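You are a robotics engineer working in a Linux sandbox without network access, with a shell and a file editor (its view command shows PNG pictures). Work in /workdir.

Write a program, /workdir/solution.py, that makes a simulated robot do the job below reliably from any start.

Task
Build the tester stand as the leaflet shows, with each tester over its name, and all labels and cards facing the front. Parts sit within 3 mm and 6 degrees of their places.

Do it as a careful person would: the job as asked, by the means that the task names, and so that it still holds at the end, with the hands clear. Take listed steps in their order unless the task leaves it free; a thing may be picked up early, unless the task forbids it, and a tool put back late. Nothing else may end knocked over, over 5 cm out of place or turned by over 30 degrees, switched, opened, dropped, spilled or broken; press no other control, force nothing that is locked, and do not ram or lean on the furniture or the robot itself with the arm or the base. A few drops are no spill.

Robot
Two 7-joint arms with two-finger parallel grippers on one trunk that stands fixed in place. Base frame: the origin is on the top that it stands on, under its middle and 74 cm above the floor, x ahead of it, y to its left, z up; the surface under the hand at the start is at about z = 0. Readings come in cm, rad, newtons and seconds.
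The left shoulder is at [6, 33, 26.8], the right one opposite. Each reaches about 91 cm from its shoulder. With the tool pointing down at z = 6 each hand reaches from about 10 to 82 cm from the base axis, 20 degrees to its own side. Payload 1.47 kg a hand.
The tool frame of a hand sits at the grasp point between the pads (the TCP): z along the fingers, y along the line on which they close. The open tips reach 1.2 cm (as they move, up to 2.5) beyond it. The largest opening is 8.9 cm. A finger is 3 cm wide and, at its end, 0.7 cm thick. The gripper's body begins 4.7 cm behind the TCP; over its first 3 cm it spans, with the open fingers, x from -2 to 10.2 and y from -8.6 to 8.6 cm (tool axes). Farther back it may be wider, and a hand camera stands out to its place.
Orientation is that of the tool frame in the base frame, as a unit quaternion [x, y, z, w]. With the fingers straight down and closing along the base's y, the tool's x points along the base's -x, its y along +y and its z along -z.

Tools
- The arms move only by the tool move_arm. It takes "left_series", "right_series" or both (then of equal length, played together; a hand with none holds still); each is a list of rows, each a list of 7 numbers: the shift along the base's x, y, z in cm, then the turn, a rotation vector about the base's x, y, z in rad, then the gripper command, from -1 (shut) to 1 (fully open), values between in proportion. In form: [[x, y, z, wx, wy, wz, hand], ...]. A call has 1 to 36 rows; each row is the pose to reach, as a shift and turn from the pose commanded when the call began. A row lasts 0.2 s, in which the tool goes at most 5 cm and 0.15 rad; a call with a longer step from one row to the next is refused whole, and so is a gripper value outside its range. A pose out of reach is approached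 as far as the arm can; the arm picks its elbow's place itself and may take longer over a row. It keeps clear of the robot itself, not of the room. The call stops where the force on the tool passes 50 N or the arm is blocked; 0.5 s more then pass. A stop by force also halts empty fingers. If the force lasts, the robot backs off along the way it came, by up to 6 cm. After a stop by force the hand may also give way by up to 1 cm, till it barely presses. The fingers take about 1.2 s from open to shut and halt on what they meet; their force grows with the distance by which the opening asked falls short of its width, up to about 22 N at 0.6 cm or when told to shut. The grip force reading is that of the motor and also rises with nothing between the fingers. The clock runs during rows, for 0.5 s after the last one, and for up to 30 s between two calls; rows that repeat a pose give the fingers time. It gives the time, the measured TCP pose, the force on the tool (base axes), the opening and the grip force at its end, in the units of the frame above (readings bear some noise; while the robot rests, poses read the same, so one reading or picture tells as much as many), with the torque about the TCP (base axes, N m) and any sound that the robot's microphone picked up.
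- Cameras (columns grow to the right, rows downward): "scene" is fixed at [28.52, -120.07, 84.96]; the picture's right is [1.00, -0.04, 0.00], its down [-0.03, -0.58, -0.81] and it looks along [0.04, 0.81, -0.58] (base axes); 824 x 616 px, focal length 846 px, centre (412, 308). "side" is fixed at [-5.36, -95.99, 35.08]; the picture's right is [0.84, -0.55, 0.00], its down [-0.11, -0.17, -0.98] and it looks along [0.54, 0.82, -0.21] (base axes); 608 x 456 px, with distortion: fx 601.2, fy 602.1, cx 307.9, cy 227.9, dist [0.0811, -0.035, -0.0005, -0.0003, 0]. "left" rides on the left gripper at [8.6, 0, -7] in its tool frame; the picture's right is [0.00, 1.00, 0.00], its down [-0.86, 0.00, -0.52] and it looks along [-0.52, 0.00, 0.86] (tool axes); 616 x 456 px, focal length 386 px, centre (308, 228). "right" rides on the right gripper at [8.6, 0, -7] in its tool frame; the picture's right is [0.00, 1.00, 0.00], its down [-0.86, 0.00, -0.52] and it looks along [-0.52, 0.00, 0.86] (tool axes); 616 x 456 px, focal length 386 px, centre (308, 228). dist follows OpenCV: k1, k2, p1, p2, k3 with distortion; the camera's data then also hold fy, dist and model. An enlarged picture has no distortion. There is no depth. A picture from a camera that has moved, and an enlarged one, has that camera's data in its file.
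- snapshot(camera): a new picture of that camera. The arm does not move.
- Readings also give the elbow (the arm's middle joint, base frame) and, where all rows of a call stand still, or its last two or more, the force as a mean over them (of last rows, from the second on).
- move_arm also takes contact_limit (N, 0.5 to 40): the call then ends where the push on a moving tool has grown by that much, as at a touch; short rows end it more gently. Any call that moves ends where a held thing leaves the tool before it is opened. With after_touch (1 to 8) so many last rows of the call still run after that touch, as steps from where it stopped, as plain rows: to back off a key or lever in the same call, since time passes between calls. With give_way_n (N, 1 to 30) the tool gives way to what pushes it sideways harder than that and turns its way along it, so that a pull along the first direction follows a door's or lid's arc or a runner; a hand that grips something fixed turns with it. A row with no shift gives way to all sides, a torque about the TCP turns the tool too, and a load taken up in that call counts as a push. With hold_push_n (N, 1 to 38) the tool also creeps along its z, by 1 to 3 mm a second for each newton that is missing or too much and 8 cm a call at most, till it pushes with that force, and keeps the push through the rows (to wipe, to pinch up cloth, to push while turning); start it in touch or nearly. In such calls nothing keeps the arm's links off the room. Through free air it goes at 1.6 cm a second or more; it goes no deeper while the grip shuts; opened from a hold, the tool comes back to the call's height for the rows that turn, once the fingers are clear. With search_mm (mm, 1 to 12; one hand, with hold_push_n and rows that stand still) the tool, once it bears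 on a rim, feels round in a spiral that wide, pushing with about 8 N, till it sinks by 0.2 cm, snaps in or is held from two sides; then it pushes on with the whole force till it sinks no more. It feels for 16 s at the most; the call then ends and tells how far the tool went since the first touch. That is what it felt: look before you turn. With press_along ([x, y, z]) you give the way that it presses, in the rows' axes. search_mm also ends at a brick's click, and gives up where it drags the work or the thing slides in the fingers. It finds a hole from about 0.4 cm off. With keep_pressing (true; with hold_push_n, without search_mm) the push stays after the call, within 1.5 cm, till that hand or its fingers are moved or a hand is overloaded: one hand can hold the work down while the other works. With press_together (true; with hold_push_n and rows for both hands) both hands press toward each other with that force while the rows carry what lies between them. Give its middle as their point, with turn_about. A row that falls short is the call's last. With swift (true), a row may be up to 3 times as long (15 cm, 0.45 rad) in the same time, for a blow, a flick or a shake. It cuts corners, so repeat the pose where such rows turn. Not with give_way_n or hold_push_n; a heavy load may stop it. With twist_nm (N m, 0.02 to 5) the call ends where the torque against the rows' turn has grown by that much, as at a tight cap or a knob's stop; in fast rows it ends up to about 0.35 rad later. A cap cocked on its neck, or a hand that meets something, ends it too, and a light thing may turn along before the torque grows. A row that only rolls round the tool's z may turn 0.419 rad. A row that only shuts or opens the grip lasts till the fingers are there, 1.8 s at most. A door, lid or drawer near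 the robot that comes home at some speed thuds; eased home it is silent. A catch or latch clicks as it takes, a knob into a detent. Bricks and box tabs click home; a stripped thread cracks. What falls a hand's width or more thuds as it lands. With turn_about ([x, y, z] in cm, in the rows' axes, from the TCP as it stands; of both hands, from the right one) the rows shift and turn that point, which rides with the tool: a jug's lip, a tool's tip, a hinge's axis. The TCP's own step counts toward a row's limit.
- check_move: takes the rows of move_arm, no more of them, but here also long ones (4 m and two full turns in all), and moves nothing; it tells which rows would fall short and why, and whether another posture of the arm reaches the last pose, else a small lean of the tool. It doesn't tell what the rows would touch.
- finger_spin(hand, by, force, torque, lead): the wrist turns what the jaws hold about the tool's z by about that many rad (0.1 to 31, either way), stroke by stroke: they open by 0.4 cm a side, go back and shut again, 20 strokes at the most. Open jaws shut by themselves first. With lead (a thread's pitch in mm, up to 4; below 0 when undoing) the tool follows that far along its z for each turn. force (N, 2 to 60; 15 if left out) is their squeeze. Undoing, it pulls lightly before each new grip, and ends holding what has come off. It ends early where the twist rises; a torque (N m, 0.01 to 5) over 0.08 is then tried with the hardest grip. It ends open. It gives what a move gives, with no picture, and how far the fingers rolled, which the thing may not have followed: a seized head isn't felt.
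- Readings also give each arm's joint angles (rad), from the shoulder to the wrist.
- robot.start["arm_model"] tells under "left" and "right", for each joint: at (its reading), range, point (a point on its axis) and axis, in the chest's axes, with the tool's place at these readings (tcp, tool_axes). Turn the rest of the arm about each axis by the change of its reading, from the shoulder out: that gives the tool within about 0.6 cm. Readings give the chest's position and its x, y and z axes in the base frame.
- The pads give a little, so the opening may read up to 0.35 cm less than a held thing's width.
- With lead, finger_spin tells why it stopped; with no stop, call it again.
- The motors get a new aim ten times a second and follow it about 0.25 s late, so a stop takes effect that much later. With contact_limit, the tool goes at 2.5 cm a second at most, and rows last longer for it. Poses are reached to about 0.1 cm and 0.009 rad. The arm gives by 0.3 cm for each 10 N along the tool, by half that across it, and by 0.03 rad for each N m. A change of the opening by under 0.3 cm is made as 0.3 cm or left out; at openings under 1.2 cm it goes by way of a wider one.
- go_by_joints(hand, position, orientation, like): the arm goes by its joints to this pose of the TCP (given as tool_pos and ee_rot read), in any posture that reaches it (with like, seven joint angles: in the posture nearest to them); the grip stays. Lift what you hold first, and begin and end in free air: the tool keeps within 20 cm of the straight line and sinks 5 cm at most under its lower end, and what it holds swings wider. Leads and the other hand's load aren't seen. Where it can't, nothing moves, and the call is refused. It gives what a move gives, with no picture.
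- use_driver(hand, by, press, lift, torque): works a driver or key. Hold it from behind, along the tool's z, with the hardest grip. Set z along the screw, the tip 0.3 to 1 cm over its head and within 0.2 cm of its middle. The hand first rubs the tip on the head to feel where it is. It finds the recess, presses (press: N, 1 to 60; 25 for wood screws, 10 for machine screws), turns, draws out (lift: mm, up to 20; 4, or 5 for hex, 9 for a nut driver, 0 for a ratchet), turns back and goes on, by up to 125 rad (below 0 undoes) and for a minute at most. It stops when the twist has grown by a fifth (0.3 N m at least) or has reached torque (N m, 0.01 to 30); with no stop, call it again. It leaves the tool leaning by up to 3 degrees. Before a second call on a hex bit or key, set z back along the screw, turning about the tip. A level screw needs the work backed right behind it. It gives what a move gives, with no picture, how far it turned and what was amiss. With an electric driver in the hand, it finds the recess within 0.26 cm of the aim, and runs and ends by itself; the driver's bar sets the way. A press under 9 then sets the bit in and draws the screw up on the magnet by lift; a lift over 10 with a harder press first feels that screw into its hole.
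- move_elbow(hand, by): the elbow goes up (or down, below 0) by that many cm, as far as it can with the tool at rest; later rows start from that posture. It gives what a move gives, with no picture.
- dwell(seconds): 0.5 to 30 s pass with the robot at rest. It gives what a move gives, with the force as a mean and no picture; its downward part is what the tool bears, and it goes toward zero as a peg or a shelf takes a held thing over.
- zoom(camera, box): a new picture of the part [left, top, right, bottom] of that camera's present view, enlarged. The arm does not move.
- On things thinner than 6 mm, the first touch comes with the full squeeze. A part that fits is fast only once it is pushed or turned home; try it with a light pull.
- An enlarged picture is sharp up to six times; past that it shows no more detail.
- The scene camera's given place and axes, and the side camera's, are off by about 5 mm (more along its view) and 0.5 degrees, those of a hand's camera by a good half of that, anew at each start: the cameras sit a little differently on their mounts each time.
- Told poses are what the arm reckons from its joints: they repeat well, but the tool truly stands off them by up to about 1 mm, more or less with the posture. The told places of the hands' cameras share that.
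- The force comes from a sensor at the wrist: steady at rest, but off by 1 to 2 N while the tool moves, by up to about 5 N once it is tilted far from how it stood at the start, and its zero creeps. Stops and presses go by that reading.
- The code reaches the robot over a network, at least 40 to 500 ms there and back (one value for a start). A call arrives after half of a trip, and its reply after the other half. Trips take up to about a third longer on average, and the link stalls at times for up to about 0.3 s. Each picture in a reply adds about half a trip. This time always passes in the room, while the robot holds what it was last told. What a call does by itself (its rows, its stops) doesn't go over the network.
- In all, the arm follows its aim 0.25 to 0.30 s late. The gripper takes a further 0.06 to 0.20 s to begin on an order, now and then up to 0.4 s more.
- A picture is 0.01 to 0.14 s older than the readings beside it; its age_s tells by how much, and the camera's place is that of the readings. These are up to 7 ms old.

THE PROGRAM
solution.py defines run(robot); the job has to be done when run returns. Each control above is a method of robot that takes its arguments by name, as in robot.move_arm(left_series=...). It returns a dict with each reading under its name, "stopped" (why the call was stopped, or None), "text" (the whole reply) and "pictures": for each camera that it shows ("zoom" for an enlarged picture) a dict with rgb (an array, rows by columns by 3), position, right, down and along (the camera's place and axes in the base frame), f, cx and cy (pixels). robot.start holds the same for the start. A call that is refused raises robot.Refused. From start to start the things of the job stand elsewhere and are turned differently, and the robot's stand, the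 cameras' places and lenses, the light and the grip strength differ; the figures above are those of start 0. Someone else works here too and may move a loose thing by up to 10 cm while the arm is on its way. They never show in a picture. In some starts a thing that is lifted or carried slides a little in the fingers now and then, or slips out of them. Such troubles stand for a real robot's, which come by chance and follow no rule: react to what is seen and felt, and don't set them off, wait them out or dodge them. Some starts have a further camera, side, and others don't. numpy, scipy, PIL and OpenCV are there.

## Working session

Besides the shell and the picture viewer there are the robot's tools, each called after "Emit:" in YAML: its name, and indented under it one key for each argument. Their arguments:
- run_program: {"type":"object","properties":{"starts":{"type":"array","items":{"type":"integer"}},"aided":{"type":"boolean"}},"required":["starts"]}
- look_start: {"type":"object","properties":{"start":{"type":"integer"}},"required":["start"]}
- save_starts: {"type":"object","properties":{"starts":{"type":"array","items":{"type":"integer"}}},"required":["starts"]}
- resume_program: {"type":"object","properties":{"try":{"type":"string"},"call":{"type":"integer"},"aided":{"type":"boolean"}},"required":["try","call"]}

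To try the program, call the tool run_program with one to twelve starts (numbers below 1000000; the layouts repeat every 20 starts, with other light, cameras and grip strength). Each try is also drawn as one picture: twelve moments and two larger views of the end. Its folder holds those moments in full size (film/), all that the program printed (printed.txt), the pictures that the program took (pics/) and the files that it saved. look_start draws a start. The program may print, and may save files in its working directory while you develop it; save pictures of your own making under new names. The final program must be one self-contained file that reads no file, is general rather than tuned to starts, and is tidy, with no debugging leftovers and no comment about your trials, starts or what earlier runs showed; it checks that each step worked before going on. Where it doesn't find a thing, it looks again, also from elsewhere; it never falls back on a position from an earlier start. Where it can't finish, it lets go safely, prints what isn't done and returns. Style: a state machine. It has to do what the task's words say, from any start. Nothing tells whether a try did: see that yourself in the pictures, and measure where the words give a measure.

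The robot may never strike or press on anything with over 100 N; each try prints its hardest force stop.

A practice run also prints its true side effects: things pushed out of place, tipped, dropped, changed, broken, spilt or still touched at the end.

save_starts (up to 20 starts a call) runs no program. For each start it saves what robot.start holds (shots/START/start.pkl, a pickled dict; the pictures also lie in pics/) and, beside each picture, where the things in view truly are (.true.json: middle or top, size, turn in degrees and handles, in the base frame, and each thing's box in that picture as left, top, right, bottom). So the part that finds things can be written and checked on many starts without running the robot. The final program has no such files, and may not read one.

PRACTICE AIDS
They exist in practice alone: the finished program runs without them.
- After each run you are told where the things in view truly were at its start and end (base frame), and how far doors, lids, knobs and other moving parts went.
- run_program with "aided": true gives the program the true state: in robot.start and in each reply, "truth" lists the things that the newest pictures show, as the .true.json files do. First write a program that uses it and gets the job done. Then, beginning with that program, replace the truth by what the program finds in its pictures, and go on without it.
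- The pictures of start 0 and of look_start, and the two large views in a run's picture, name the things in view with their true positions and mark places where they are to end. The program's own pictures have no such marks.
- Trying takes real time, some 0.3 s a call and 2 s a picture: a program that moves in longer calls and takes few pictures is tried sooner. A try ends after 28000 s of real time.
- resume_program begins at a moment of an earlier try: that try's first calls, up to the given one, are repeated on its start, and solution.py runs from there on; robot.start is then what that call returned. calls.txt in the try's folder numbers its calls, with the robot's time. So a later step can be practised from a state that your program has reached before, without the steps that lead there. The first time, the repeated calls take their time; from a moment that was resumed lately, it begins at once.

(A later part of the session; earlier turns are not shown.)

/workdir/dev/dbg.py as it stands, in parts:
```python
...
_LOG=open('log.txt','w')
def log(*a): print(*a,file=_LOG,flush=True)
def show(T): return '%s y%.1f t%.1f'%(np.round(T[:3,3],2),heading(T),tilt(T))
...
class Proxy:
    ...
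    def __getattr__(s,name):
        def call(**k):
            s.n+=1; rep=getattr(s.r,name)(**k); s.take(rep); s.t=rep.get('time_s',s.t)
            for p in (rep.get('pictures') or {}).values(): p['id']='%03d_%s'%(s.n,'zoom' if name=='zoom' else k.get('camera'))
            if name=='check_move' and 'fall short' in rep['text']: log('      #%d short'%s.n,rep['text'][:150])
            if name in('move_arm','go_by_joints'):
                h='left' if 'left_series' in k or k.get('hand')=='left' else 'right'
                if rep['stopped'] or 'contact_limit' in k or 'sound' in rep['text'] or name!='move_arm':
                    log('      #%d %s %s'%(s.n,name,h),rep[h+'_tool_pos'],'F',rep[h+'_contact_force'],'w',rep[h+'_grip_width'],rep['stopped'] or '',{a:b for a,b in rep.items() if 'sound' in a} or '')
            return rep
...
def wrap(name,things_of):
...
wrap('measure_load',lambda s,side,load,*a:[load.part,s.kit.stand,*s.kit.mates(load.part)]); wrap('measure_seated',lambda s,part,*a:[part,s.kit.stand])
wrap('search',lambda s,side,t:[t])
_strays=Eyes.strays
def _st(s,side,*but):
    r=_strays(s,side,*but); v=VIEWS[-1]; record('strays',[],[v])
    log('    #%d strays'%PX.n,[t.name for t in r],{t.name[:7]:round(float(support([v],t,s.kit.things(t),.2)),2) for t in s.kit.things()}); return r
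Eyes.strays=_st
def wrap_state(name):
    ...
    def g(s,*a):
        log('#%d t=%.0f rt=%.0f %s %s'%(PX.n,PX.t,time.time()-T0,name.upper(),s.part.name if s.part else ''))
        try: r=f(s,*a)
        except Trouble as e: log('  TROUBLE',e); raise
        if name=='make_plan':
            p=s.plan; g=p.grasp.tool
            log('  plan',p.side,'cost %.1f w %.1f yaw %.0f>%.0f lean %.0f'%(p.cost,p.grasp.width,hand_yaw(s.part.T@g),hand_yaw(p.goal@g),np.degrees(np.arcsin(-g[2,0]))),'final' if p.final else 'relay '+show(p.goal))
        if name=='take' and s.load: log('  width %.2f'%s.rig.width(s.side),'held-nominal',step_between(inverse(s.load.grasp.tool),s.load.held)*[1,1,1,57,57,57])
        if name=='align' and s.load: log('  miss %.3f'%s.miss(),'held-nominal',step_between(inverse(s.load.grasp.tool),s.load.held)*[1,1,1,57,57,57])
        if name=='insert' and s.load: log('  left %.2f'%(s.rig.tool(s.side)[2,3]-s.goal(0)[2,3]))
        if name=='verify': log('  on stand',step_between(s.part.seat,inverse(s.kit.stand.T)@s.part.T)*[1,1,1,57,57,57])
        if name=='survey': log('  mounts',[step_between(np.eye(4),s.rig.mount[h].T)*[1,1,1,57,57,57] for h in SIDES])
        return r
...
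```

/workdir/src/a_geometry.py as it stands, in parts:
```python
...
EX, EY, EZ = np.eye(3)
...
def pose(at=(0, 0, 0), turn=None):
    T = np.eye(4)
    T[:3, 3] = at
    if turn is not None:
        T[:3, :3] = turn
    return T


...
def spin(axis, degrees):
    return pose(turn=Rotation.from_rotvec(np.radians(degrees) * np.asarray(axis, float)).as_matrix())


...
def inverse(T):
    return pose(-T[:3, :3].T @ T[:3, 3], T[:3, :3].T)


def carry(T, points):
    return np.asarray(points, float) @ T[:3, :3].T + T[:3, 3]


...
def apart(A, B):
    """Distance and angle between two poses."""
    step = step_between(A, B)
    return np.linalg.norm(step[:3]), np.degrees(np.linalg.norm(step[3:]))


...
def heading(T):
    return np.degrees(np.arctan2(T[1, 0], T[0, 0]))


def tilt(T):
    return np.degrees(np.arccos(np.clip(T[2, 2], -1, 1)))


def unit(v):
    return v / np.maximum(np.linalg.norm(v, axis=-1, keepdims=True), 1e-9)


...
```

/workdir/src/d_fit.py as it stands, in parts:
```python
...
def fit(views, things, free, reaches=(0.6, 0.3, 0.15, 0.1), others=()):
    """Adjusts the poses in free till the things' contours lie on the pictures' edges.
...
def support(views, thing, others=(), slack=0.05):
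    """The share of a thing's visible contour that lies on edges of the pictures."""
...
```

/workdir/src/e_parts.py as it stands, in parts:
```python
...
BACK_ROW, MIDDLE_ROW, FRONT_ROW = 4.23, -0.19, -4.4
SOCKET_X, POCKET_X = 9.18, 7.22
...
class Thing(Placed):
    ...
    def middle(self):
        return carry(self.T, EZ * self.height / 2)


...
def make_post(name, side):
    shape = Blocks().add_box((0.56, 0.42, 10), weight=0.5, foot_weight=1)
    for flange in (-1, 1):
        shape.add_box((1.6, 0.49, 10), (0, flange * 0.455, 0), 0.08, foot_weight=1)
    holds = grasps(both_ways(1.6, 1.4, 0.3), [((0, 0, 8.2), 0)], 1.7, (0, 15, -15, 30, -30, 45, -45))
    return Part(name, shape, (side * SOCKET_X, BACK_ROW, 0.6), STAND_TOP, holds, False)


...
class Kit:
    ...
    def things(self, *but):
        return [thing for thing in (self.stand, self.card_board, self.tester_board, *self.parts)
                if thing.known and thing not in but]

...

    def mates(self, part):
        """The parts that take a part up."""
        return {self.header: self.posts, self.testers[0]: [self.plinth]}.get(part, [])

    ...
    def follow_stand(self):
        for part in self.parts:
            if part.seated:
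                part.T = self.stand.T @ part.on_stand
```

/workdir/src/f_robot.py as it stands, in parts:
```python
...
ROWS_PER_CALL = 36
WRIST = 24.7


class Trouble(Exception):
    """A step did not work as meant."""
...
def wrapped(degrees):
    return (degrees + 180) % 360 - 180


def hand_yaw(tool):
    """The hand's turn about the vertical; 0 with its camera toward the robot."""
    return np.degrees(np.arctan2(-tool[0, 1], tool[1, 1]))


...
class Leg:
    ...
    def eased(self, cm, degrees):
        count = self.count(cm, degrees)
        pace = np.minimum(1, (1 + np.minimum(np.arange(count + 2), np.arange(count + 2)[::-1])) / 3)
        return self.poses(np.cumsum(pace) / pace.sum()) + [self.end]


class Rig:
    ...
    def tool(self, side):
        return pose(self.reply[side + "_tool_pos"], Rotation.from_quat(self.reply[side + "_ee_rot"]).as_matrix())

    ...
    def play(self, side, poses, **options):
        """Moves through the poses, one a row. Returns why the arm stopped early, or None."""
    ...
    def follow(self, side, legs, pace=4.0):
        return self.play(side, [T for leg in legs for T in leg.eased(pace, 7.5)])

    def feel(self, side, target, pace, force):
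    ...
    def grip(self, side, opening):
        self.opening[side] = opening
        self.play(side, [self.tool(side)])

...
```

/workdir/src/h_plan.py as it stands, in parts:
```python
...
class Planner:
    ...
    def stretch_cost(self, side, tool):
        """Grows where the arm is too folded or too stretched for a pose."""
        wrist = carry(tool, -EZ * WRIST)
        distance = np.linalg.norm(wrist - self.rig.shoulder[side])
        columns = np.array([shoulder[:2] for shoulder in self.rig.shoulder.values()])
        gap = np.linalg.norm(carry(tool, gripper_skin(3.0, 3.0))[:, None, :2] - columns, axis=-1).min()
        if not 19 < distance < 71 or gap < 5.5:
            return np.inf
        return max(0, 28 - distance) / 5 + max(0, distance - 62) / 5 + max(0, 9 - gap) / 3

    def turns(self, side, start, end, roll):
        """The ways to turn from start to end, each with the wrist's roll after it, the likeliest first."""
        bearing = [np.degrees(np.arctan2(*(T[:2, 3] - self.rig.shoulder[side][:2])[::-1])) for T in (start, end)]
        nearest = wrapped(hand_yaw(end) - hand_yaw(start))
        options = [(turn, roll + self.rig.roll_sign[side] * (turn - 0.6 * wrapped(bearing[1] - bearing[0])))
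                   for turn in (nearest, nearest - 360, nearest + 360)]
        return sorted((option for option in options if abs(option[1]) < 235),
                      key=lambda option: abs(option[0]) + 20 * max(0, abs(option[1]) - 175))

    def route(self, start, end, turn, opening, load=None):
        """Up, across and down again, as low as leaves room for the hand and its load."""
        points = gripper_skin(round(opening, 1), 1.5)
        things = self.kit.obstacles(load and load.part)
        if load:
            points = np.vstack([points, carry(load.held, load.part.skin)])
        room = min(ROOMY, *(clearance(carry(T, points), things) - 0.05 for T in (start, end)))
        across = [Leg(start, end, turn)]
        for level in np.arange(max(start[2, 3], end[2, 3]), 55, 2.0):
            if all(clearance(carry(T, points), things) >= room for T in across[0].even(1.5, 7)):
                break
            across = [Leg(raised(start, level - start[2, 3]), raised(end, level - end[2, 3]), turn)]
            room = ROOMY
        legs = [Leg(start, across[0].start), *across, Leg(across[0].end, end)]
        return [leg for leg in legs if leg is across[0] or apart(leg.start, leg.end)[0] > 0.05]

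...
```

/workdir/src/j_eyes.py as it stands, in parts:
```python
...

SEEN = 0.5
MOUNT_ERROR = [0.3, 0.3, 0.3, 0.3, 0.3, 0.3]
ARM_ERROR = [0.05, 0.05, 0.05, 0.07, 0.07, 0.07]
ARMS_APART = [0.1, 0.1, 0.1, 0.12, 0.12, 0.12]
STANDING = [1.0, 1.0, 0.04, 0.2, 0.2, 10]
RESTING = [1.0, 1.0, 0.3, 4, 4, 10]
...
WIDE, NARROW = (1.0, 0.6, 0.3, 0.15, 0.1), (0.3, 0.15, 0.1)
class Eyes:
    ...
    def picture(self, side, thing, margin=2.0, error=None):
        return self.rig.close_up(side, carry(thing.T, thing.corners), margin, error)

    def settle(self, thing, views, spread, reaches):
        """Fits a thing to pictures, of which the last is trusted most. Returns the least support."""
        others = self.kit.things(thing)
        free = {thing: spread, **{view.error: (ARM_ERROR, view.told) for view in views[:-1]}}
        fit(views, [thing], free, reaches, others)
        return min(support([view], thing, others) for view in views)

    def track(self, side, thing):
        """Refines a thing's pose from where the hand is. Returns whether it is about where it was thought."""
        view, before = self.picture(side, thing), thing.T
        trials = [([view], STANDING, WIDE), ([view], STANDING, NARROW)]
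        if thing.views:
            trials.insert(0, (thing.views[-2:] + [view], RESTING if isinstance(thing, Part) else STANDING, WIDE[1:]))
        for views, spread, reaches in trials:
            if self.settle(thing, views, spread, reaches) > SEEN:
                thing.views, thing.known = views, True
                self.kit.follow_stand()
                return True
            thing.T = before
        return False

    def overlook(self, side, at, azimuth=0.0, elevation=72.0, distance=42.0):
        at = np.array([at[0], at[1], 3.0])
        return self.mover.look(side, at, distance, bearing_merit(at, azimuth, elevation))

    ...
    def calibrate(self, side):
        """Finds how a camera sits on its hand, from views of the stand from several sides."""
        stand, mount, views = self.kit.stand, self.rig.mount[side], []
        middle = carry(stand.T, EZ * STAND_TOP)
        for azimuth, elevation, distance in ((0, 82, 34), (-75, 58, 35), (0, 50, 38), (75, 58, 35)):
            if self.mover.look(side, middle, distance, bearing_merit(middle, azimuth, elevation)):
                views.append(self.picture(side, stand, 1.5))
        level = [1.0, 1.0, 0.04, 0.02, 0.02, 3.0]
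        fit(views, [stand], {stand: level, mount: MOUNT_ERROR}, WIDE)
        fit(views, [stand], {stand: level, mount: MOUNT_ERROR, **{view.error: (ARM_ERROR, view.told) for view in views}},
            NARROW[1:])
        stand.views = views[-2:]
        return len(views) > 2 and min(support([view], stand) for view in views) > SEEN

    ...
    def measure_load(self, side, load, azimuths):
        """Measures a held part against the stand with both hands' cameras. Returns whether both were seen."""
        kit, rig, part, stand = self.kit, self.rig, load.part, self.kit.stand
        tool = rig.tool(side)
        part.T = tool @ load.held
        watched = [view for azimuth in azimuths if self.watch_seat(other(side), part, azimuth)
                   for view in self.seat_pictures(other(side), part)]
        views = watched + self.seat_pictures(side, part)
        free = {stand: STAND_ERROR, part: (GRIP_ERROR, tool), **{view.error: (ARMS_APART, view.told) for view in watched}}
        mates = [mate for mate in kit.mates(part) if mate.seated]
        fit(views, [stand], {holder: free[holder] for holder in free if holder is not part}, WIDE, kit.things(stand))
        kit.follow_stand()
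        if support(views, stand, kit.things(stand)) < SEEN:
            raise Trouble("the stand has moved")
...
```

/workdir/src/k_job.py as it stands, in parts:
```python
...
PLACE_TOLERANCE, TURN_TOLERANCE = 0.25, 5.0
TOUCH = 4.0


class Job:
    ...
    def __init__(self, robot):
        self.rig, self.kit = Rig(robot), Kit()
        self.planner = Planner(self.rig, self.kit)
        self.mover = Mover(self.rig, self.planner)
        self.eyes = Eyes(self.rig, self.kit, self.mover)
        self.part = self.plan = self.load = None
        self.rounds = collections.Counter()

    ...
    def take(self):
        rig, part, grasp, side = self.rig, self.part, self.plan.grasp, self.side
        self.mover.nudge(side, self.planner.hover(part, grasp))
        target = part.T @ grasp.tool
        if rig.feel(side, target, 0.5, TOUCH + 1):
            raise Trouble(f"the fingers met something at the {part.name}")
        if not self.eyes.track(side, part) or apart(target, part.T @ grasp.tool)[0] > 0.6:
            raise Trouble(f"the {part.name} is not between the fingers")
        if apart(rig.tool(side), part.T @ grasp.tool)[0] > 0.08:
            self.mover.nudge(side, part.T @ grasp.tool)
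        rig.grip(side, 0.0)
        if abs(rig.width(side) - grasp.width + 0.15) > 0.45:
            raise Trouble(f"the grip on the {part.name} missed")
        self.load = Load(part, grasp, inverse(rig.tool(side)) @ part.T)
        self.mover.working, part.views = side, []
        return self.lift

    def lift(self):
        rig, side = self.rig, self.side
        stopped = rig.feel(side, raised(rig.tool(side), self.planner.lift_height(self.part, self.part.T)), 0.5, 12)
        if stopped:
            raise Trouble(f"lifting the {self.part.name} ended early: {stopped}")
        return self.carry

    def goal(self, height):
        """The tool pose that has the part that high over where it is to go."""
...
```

```bash
cd /workdir && cut -c1-210 runs/008_start0/log.txt | grep -v "search" | head -120
```

```text
#0 t=0 rt=0 SURVEY 
    #6 track stand left -> True [27.8  -1.23  0.29] y-87.5 t0.4 err [0.39 0.07 0.29] dyaw 0.5 sup [0.99]
    #20 calibrate stand left -> True [27.43 -1.32  0.07] y-87.6 t0.4 err [ 0.02 -0.02  0.07] dyaw 0.4 sup [0.93, 0.93, 1.0, 0.89]
    #24 track card board left -> True [31.17 28.97 -0.06] y-93.2 t0.1 err [-0.03  0.07 -0.06] dyaw -0.2 sup [0.77]
    #26 track right post left -> True [30.31 22.5   0.79] y-93.9 t0.0 err [ 0.01  0.1  -0.01] dyaw -0.9 sup [0.86]
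    #28 track left post left -> True [30.86 35.5   0.82] y-58.8 t0.1 err [-0.13  0.1   0.02] dyaw 34.2 sup [0.74]
    #30 track header card left -> True [37.52 28.65  0.76] y-93.2 t0.3 err [ 0.19  0.13 -0.04] dyaw -0.2 sup [1.0]
    #32 track price ticket left -> True [25.39 29.28  0.81] y-93.2 t0.0 err [-0.01  0.08  0.01] dyaw -0.2 sup [1.0]
    #37 track stand right -> True [27.31 -1.12 -0.13] y-87.4 t0.1 err [-0.09  0.18 -0.13] dyaw 0.6 sup [0.98]
    #50 calibrate stand right -> True [27.46 -1.28 -0.11] y-87.7 t0.1 err [ 0.06  0.02 -0.11] dyaw 0.3 sup [0.93, 0.94, 0.99, 0.93]
    #55 track tester board right -> True [ 31.49 -23.4   -0.06] y-90.0 t0.1 err [-0.01  0.1  -0.06] dyaw 0.0 sup [0.88]
    #57 track plinth right -> True [ 24.98 -17.61   0.6 ] y-179.3 t0.1 err [-0.02  0.09 -0.  ] dyaw -0.3 sup [1.0]
    #59 track night lotion right -> True [ 36.27 -28.21   0.61] y-89.6 t0.1 err [-0.03  0.08  0.01] dyaw 0.4 sup [1.0]
    #61 track foot talc right -> True [ 36.27 -18.91   0.59] y-89.9 t0.2 err [-0.02  0.08  0.03] dyaw 0.1 sup [0.98]
    #63 track hand lotion right -> True [ 26.67 -28.2    0.56] y-90.5 t0.2 err [-0.02  0.09  0.02] dyaw -0.5 sup [1.0]
  mounts [array([-0.01, -0.35,  0.1 ,  0.12, -0.07,  0.1 ]), array([-0.09,  0.12, -0.01, -0.02, -0.11,  0.31])]
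#63 t=83 rt=38 CHOOSE 
#63 t=83 rt=38 LOCATE right post
    #66 track right post left -> True [30.3  22.49  0.78] y-93.3 t0.4 err [ 0.02  0.08 -0.02] dyaw -0.3 sup [0.99]
#66 t=89 rt=40 MAKE_PLAN right post
  plan left cost 0.0 w 1.6 yaw -3>2 lean -0 final
#69 t=94 rt=42 APPROACH right post
    #73 strays [] {'stand': 0.95, 'card bo': 0.95, 'tester ': 0.0, 'right p': 0.98, 'left po': 0.93, 'header ': 1.0, 'plinth': 0.0, 'night l': 0.0, 'foot ta': 0.0, 'hand lo': 0.0, 'price t': 1.0}
    #74 track right post left -> True [30.22 22.46  0.82] y-93.3 t0.4 err [-0.05  0.05  0.02] dyaw -0.3 sup [0.98]
#74 t=98 rt=44 TAKE right post
      #76 move_arm left [30.31, 22.48, 9.82] F [0.3, -0.5, 0.2] w 3.4  
    #77 track right post left -> True [30.08 22.45  0.58] y-92.9 t1.7 err [-0.07  0.03 -0.22] dyaw 0.1 sup [0.93]
  width 1.59 held-nominal [ 0.02 -0.    0.03  0.35  0.22  0.15]
#79 t=108 rt=47 LIFT right post
      #80 move_arm left [30.31, 22.38, 13.59] F [0.3, -0.3, -0.5] w 1.59  
#80 t=110 rt=48 CARRY right post
#82 t=113 rt=50 ALIGN right post
      #87 short right hand would fall short: row 1 (row 1: joint 2, 7 at its end (1 is at the shoulder); short by 3.0 cm and 0.157 rad; another posture of the arm rea
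      #88 short right hand would fall short: row 1 (row 1: joint 2, 7 at its end (1 is at the shoulder); short by 0.4 cm and 0.017 rad; another posture of the arm rea
      #89 short right hand would fall short: row 1 (row 1: joint 2, 7 at its end (1 is at the shoulder); short by 7.4 cm and 0.314 rad; another posture of the arm rea
      #90 short right hand would fall short: row 1 (row 1: joint 2, 7 at its end (1 is at the shoulder); short by 5.0 cm and 0.192 rad; another posture of the arm rea
    #96 measure_load right post left -> True [ 32.21 -10.29   5.09] y-88.2 t1.5 err [-0.02 -0.01  0.09] dyaw -0.2 ttilt 2 sup [0.9, 0.98, 0.98, 0.99, 0.95, 0.99]
    #96 measure_load stand left -> True [27.34 -1.33  0.09] y-87.6 t0.1 err [-0.06 -0.03  0.09] dyaw 0.4 sup [0.95, 0.98, 0.96, 0.98, 0.94, 0.98]
      #100 short right hand would fall short: row 1 (row 1: joint 2, 7 at its end (1 is at the shoulder); short by 3.4 cm and 0.105 rad; another posture of the arm rea
      #101 short right hand would fall short: row 1 (row 1: joint 2, 7 at its end (1 is at the shoulder); short by 0.8 cm and 0.035 rad; another posture of the arm rea
      #102 short right hand would fall short: row 1 (row 1: joint 2, 7 at its end (1 is at the shoulder); short by 8.7 cm and 0.279 rad; another posture of the arm rea
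      #103 short right hand would fall short: row 1 (row 1: joint 2, 7 at its end (1 is at the shoulder); short by 8.6 cm and 0.332 rad; another posture of the arm rea
    #113 measure_load right post left -> True [ 31.9  -10.32   2.94] y-88.5 t0.4 err [-0.11  0.05  0.04] dyaw -0.5 sup [0.83, 0.99, 0.83, 0.98, 0.98, 0.99]
    #113 measure_load stand left -> True [27.3  -1.32  0.08] y-87.6 t0.1 err [-0.1  -0.02  0.08] dyaw 0.4 sup [0.94, 0.96, 0.93, 0.97, 0.93, 0.93]
  miss 0.037 held-nominal [-0.17  0.01 -0.27  0.05 -1.42  1.17]
#113 t=135 rt=67 INSERT right post
      #114 move_arm left [31.93, -10.37, 9.21] F [0.2, -0.4, 2.1] w 1.59  
  left -0.19
#114 t=142 rt=69 RELEASE right post
      #116 move_arm left [31.96, -10.4, 15.9] F [0.0, -0.6, -0.2] w 2.63  
#116 t=147 rt=71 VERIFY right post
    #120 measure_seated right post  -> True [ 31.89 -10.32   0.4 ] y-87.5 t0.2 err [-0.1  -0.02 -0.  ] dyaw 0.5 sup [0.99, 0.99, 0.89, 0.97]
    #120 measure_seated stand  -> True [27.3  -1.32  0.08] y-87.6 t0.1 err [-0.1  -0.02  0.08] dyaw 0.4 sup [0.93, 1.0, 0.94, 0.98]
  on stand [-0.   -0.03 -0.27 -0.07  0.06  0.06]
#120 t=147 rt=73 CHOOSE right post
#120 t=147 rt=73 LOCATE right post
    #125 track right post right -> True [ 31.91 -10.25   0.39] y-87.7 t0.2 err [-0.08  0.04 -0.01] dyaw 0.3 sup [0.97]
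#125 t=156 rt=76 MAKE_PLAN right post
  plan right cost 0.0 w 1.6 yaw 2>2 lean -0 final
#126 t=156 rt=77 APPROACH right post
    #130 strays [] {'stand': 1.0, 'card bo': 0.0, 'tester ': 1.0, 'right p': 0.98, 'left po': 0.0, 'header ': 0.0, 'plinth': 1.0, 'night l': 1.0, 'foot ta': 0.99, 'hand lo': 0.89, 'price t': 0.0}
    #131 track right post right -> True [ 31.91 -10.29   0.25] y-87.6 t0.7 err [-0.03 -0.   -0.15] dyaw 0.4 sup [0.98]
#131 t=162 rt=79 TAKE right post
      #133 move_arm right [32.0, -10.25, 9.23] F [0.3, 0.2, 0.0] w 3.37  
    #134 track right post right -> True [ 31.8  -10.32  -0.06] y-87.7 t2.1 err [-0.02 -0.02 -0.46] dyaw 0.3 sup [0.94]
  width 1.59 held-nominal [ 0.05  0.02  0.02  0.12  0.24 -0.02]
#136 t=172 rt=82 LIFT right post
      #137 move_arm right [32.1, -10.33, 13.44] F [0.1, 0.1, -0.8] w 1.59  
#137 t=174 rt=83 CARRY right post
#139 t=176 rt=84 ALIGN right post
    #149 measure_load right post right -> True [ 32.11 -10.29   5.36] y-87.1 t1.8 err [ 0.06 -0.03 -0.05] dyaw 0.9 ttilt 2 sup [0.94, 0.98, 0.84, 0.99, 0.94, 0.94]
    #149 measure_load stand right -> True [27.47 -1.3  -0.08] y-87.7 t0.1 err [ 0.07  0.   -0.08] dyaw 0.3 sup [0.97, 1.0, 0.94, 0.98, 0.93, 0.98]
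    #162 measure_load right post right -> True [ 32.01 -10.23   2.69] y-88.0 t0.4 err [ 0.05 -0.03 -0.11] dyaw 1.0 sup [0.87, 0.97, 0.87, 0.99, 0.94, 0.98]
    #162 measure_load stand right -> True [27.43 -1.3  -0.06] y-87.7 t0.0 err [ 0.03 -0.   -0.06] dyaw 0.3 sup [0.92, 0.95, 0.96, 0.98, 0.93, 0.88]
  miss 0.078 held-nominal [-0.12  0.02 -0.23 -0.19 -1.68 -0.71]
#165 t=203 rt=101 INSERT right post
      #166 move_arm right [32.17, -10.29, 9.09] F [-0.2, -0.3, 2.5] w 1.59  
  left -0.22
#166 t=208 rt=104 RELEASE right post
      #168 move_arm right [32.21, -10.34, 15.74] F [0.1, -0.1, -0.2] w 2.63  
#168 t=213 rt=105 VERIFY right post
    #172 measure_seated right post  -> True [ 32.03 -10.3    0.31] y-88.3 t0.1 err [ 0.03 -0.02 -0.09] dyaw 0.7 sup [0.84, 0.98, 0.97, 0.99]
    #172 measure_seated stand  -> True [27.43 -1.3  -0.06] y-87.7 t0.0 err [ 0.03 -0.   -0.06] dyaw 0.3 sup [0.98, 1.0, 0.98, 0.99]
  on stand [-0.    0.01 -0.22  0.03  0.1  -0.6 ]
#172 t=213 rt=107 CHOOSE right post
#172 t=213 rt=107 LOCATE left post
    #175 track left post left -> True [30.67 35.69  0.56] y-62.8 t1.8 err [-0.18  0.29 -0.24] dyaw 30.2 sup [0.62]
#175 t=218 rt=109 MAKE_PLAN left post
  plan left cost 0.5 w 1.6 yaw 27>2 lean -0 final
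#178 t=224 rt=111 APPROACH left post
    #182 strays [] {'stand': 0.0, 'card bo': 0.91, 'tester ': 0.0, 'right p': 0.0, 'left po': 0.92, 'header ': 1.0, 'plinth': 0.0, 'night l': 0.0, 'foot ta': 0.0, 'hand lo': 0.0, 'price t': 1.0}
    #183 track left post left -> True [30.76 35.63  0.46] y-65.0 t2.0 err [-0.07  0.22 -0.34] dyaw 28.0 sup [0.71]
#183 t=228 rt=113 TAKE left post
      #185 move_arm left [31.1, 35.61, 9.44] F [0.6, -0.7, 0.3] w 3.44  
    #186 track left post left -> True [31.32 35.62  0.46] y-85.8 t0.7 err [ 0.27  0.19 -0.34] dyaw 7.2 sup [0.84]
  width 1.66 held-nominal [ 0.01  0.09  0.06 -0.13 -0.   -0.3 ]
#188 t=239 rt=117 LIFT left post
      #189 move_arm left [31.21, 35.58, 13.47] F [0.3, -0.7, -3.5] w 1.63  
#189 t=241 rt=119 CARRY left post
#191 t=244 rt=121 ALIGN left post
    #201 measure_load left post left -> None [31.25  8.01  4.86] y-87.5 t0.3 err [ 0.17  0.03 -0.34] dyaw 0.5 ttilt 1 sup [0.45, 0.41, 0.71, 0.66, 0.57, 0.5]
    #201 measure_load stand left -> None [27.48 -1.19 -0.31] y-90.2 t0.1 err [ 0.18  2.61 -0.31] dyaw 1.8 sup [0.4, 0.47, 0.3, 0.33, 0.27, 0.23]
  TROUBLE the stand has moved
#201 t=252 rt=128 RECOVER left post
#201 t=252 rt=128 FINISH left post
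```

View /workdir/runs/008_start0/film.png

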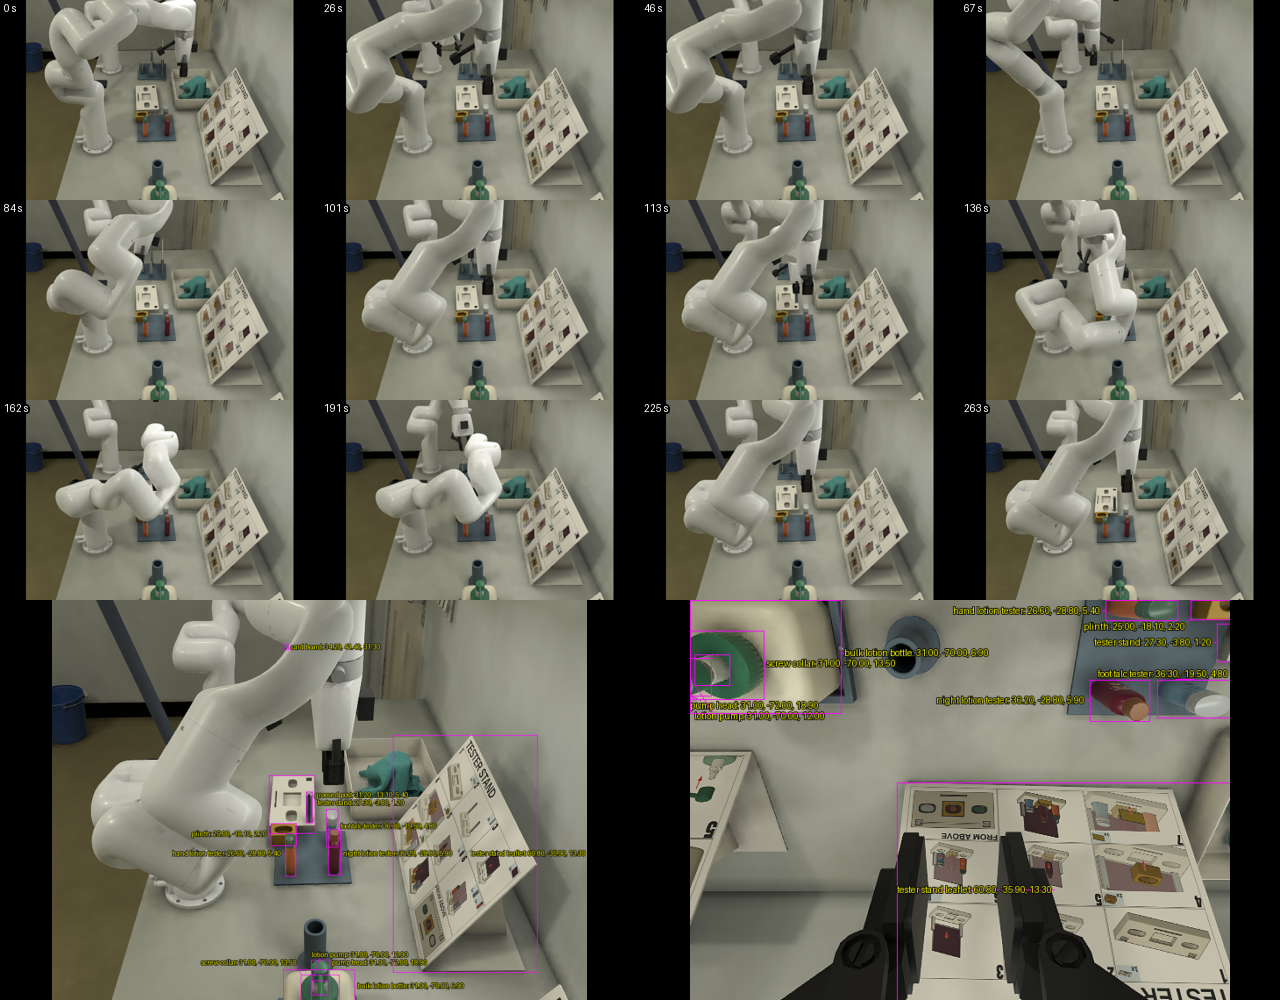

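```bash
cd /workdir && python3 - <<'E'
p='src/a_geometry.py'; s=open(p).read()
s=s.replace('''def unit(v):''','''def levelled(T, z):
    return pose((T[0, 3], T[1, 3], z)) @ spin(EZ, heading(T))


def unit(v):''')
open(p,'w').write(s)

p='src/e_parts.py'; s=open(p).read()
s=s.replace("(side * SOCKET_X, BACK_ROW, 0.6)","(side * SOCKET_X, BACK_ROW, 0.4)")
s=s.replace('''    def mates(self, part):''','''    def floor(self, thing):
        """The height of the top that lies under a thing's middle."""
        tops = [high[2] for base in self.things(*self.parts, thing) for low, high in base.shape.boxes[:1]
                if np.all(np.abs(carry(inverse(base.T), thing.middle())[:2]) < high[:2])]
        return max(tops, default=0.0) if isinstance(thing, Part) else 0.0

    def sockets(self, part):
        """The poses that a holder or the stand would give a part."""
        kin = self.posts if part in self.posts else [part]
        return ([self.card_board.T @ self.holders[p] for p in kin if p in self.holders and self.card_board.known]
                + [self.stand.T @ p.seat for p in kin if p in self.parts and self.stand.known])

    def mates(self, part):''')
open(p,'w').write(s)

p='src/j_eyes.py'; s=open(p).read()
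s=s.replace("SEEN = 0.5\n","SEEN, SURE = 0.65, 0.9\n")
s=s.replace("STANDING = [","SOCKETED = [0.1, 0.1, 0.04, 0.4, 0.4, 1.0]\nSTANDING = [")
a=s.index('    def track('); b=s.index('    def overlook(')
s=s[:a]+'''    def ways_to_rest(self, thing):
        """How a thing may rest near its pose, the most bound first: each a pose and its likely error."""
        ways = [(socket @ spin(EZ, 180 * (socket[:3, 0] @ thing.T[:3, 0] < 0)), SOCKETED)
                for socket in self.kit.sockets(thing) if apart(socket, thing.T)[0] < 1.0]
        if tilt(thing.T) < 20:
            ways.append((levelled(thing.T, self.kit.floor(thing)), STANDING))
        return ways + [(thing.T, RESTING)] * isinstance(thing, Part)

    def best_rest(self, thing, views):
        """Gives a thing the pose that explains the pictures best. Returns their support."""
        best, best_pose = 0.0, thing.T
        for (thing.T, spread), reaches in itertools.product(self.ways_to_rest(thing), (NARROW, WIDE)):
            score = self.settle(thing, views, spread, reaches)
            if score > best + 0.03:
                best, best_pose = score, thing.T
            if best > SURE:
                break
        thing.T = best_pose
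        return best

    def track(self, side, thing):
        """Refines a thing's pose from where the hand is. Returns whether it is about where it was thought."""
        view, before = self.picture(side, thing), thing.T
        for views in [thing.views[-2:] + [view]] + [[view]] * bool(thing.views):
            if self.best_rest(thing, views) > SEEN:
                thing.views, thing.known = views, True
                self.kit.follow_stand()
                return True
            thing.T = before
        return False

'''+s[b:]
s=s.replace('''        level = [1.0, 1.0, 0.04, 0.02, 0.02, 3.0]
        fit(views, [stand], {stand: level, mount: MOUNT_ERROR}, WIDE)
        fit(views, [stand], {stand: level, mount: MOUNT_ERROR, **{view.error: (ARM_ERROR, view.told) for view in views}},
            NARROW[1:])
''','''        for errors, reaches in (({}, WIDE), ({view.error: (ARM_ERROR, view.told) for view in views}, NARROW[1:])):
            stand.T = levelled(stand.T, 0.0)
            fit(views, [stand], {stand: [1.0, 1.0, 0.03, 0.02, 0.02, 3.0], mount: MOUNT_ERROR, **errors}, reaches)
''')
s=s.replace('''        tool = rig.tool(side)
        part.T = tool @ load.held
        watched''','''        tool = rig.tool(side)
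        part.T, stand.T = tool @ load.held, levelled(stand.T, 0.0)
        watched''')
open(p,'w').write(s)

p='src/f_robot.py'; s=open(p).read()
s=s.replace('''        return self.play(side, [T for leg in legs for T in leg.eased(pace, 7.5)])
''','''        stopped = self.play(side, [T for leg in legs for T in leg.eased(pace, 7.5)])
        sag = ELBOW_HEIGHT - self.reply[side + "_elbow"][2]
        if sag > 4 and not stopped:
            self.reply = self.robot.move_elbow(hand=side, by=float(sag))
        return stopped

    def weight(self, side):
        return -self.reply[side + "_contact_force"][2]
''')
s=s.replace("WRIST = 24.7\n","WRIST = 24.7\nELBOW_HEIGHT = 50.0\n")
open(p,'w').write(s)

p='src/h_plan.py'; s=open(p).read()
a=s.index('    def turns('); b=s.index('    def route(')
s=s[:a]+'''    def easy_roll(self, side, tool):
        """The wrist's roll at a pose with the elbow up; it is at its ends with the camera toward the elbow."""
        reach = carry(tool, -EZ * WRIST) - self.rig.shoulder[side]
        forearm = np.degrees(np.arctan2(reach[1], reach[0])) - 15 * np.sign(self.rig.shoulder[side][1])
        return wrapped(180 + self.rig.roll_sign[side] * (hand_yaw(tool) - forearm))

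    def turns(self, side, start, end, roll):
        """The ways to turn from start to end, each with the wrist's roll after it, the likeliest first."""
        easy = self.easy_roll(side, end)
        nearest = wrapped(hand_yaw(end) - hand_yaw(start))
        options = []
        for turn in (nearest, nearest - 360, nearest + 360):
            rough = roll + self.rig.roll_sign[side] * turn
            options.append((turn, rough + wrapped(easy - rough)))
        return sorted((option for option in options if abs(option[1]) < 215),
                      key=lambda option: abs(option[0]) + 12 * max(0, abs(option[1]) - 170))

'''+s[b:]
s=s.replace("return max(0, 28 - distance) / 5 + max(0, distance - 62) / 5 + max(0, 9 - gap) / 3","return (max(0, 28 - distance) / 5 + max(0, distance - 62) / 5 + max(0, 9 - gap) / 3\n                + max(0, abs(self.easy_roll(side, tool)) - 160) / 50)")
open(p,'w').write(s)

p='src/k_job.py'; s=open(p).read()
s=s.replace('''        rig.grip(side, 0.0)
        if abs''','''        self.tare = rig.weight(side)
        rig.grip(side, 0.0)
        if abs''')
s=s.replace('''            raise Trouble(f"lifting the {self.part.name} ended early: {stopped}")
''','''            raise Trouble(f"lifting the {self.part.name} ended early: {stopped}")
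        if rig.weight(side) - self.tare > HEAVIEST_PART:
            raise Trouble(f"the {self.part.name} is caught on something")
''')
s=s.replace("TOUCH = 4.0\n","TOUCH = 4.0\nHEAVIEST_PART = 2.5\n")
s=s.replace("        self.rounds = coll","        self.tare = 0.0\n        self.rounds = coll")
open(p,'w').write(s)

p='dev/dbg.py'; s=open(p).read()
s=s.replace("if name in('move_arm','go_by_joints'):","if name in('move_arm','go_by_joints','move_elbow'):")
s=s.replace("""                if rep['stopped'] or""","""                print(s.n,name,h,rep[h+'_tool_pos'],'yaw %.0f'%hand_yaw(pose(turn=Rotation.from_quat(rep[h+'_ee_rot']).as_matrix())),'q',np.degrees(rep[h+'_joint angles']).round().astype(int),'elbow',rep[h+'_elbow'],'easy %.0f'%JOB.planner.easy_roll(h,pose(rep[h+'_tool_pos'],Rotation.from_quat(rep[h+'_ee_rot']).as_matrix())),file=_ARM,flush=True)
                if rep['stopped'] or""")
s=s.replace("def log(*a)","_ARM=open('arm.txt','w')\ndef log(*a)")
s=s.replace("""or name!='move_arm':""","""or name=='go_by_joints':""")
s=s.replace("wrap('search',lambda s,side,t:[t])\n","")
s=s.replace("for t in s.kit.things()}); return r","for t in s.kit.things() if support([v],t,s.kit.things(t),.2)}); return r")
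s=s.replace("        if name=='align' and","        if name=='lift': log('  weight %.1f'%(s.rig.weight(s.side)-s.tare))\n        if name=='align' and")
open(p,'w').write(s)
E
python3 dev/build.py dbg.py aid.py
```

```text
1723 lines
```

Emit:
run_program:
  starts: [0]
  aided: true

```text
start 0: the program ran to its end; ended at 195 s after 140 calls; force stops 0; side effects: none; picture: runs/009_start0/film.png
truly, at the start (base frame, cm): tester stand middle [27.4, -1.3, 1.2], turned -88.0 degrees; plinth middle [25.0, -17.7, 2.2], turned -179.0 degrees; night lotion tester middle [36.3, -28.3, 5.9], turned -90.0 degrees; hand lotion tester middle [26.7, -28.3, 5.4], turned -90.0 degrees; foot talc tester middle [36.3, -19.0, 4.8], turned -90.0 degrees; grooved post middle [31.0, 35.4, 5.8], turned -93.0 degrees; grooved post middle [30.3, 22.4, 5.8], turned -93.0 degrees; header card middle [37.3, 28.5, 9.3], turned -93.0 degrees; price ticket middle [25.4, 29.2, 2.7], turned -93.0 degrees; tester board middle [31.5, -23.5, 0.3], turned -90.0 degrees; tester stand leaflet middle [60.8, -35.9, 13.3], turned -92.0 degrees; baby t-shirt middle [54.1, 3.0, 3.8], its own corners (two of the hem, then the upper outer ends) [[49.3, -0.6, 0.6], [52.6, 0.8, 0.6], [62.3, -2.1, 1.1], [50.5, 12.2, 0.5]], the middle of its top edge [62.2, 7.5, 1.1], 24% lying open; card board middle [31.2, 28.9, 1.9], turned -93.0 degrees; linen basket middle [53.5, 4.0, 3.5], turned -90.0 degrees
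truly, at the end (base frame, cm): tester stand middle [27.4, -1.3, 1.2], turned -88.0 degrees; plinth middle [25.0, -17.7, 2.2], turned -179.0 degrees; night lotion tester middle [36.3, -28.3, 5.9], turned -90.0 degrees; hand lotion tester middle [26.7, -28.3, 5.4], turned -90.0 degrees; foot talc tester middle [36.3, -19.0, 4.8], turned -90.0 degrees; grooved post middle [31.0, 35.4, 5.8], turned -93.0 degrees; grooved post middle [32.0, -10.3, 5.4], turned -87.0 degrees; header card middle [37.3, 28.5, 9.3], turned -93.0 degrees; price ticket middle [25.4, 29.2, 2.7], turned -93.0 degrees; pump head middle [31.0, -72.0, 18.9], turned -90.0 degrees; screw collar middle [31.0, -70.0, 13.5], turned -90.0 degrees; lotion pump middle [31.0, -70.0, 12.0], turned -90.0 degrees; bulk lotion bottle middle [31.0, -70.0, 6.9], turned -90.0 degrees; tester stand leaflet middle [60.8, -35.9, 13.3], turned -92.0 degrees; card board middle [31.2, 28.9, 1.9], turned -93.0 degrees
Trouble: the left hand was stopped on its way: stopped in row 1 (left hand): the held thing left the tool; the commanded pose is now the measured one.
Not done: left post, header card, plinth, night lotion, foot talc, hand lotion, price ticket.
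```

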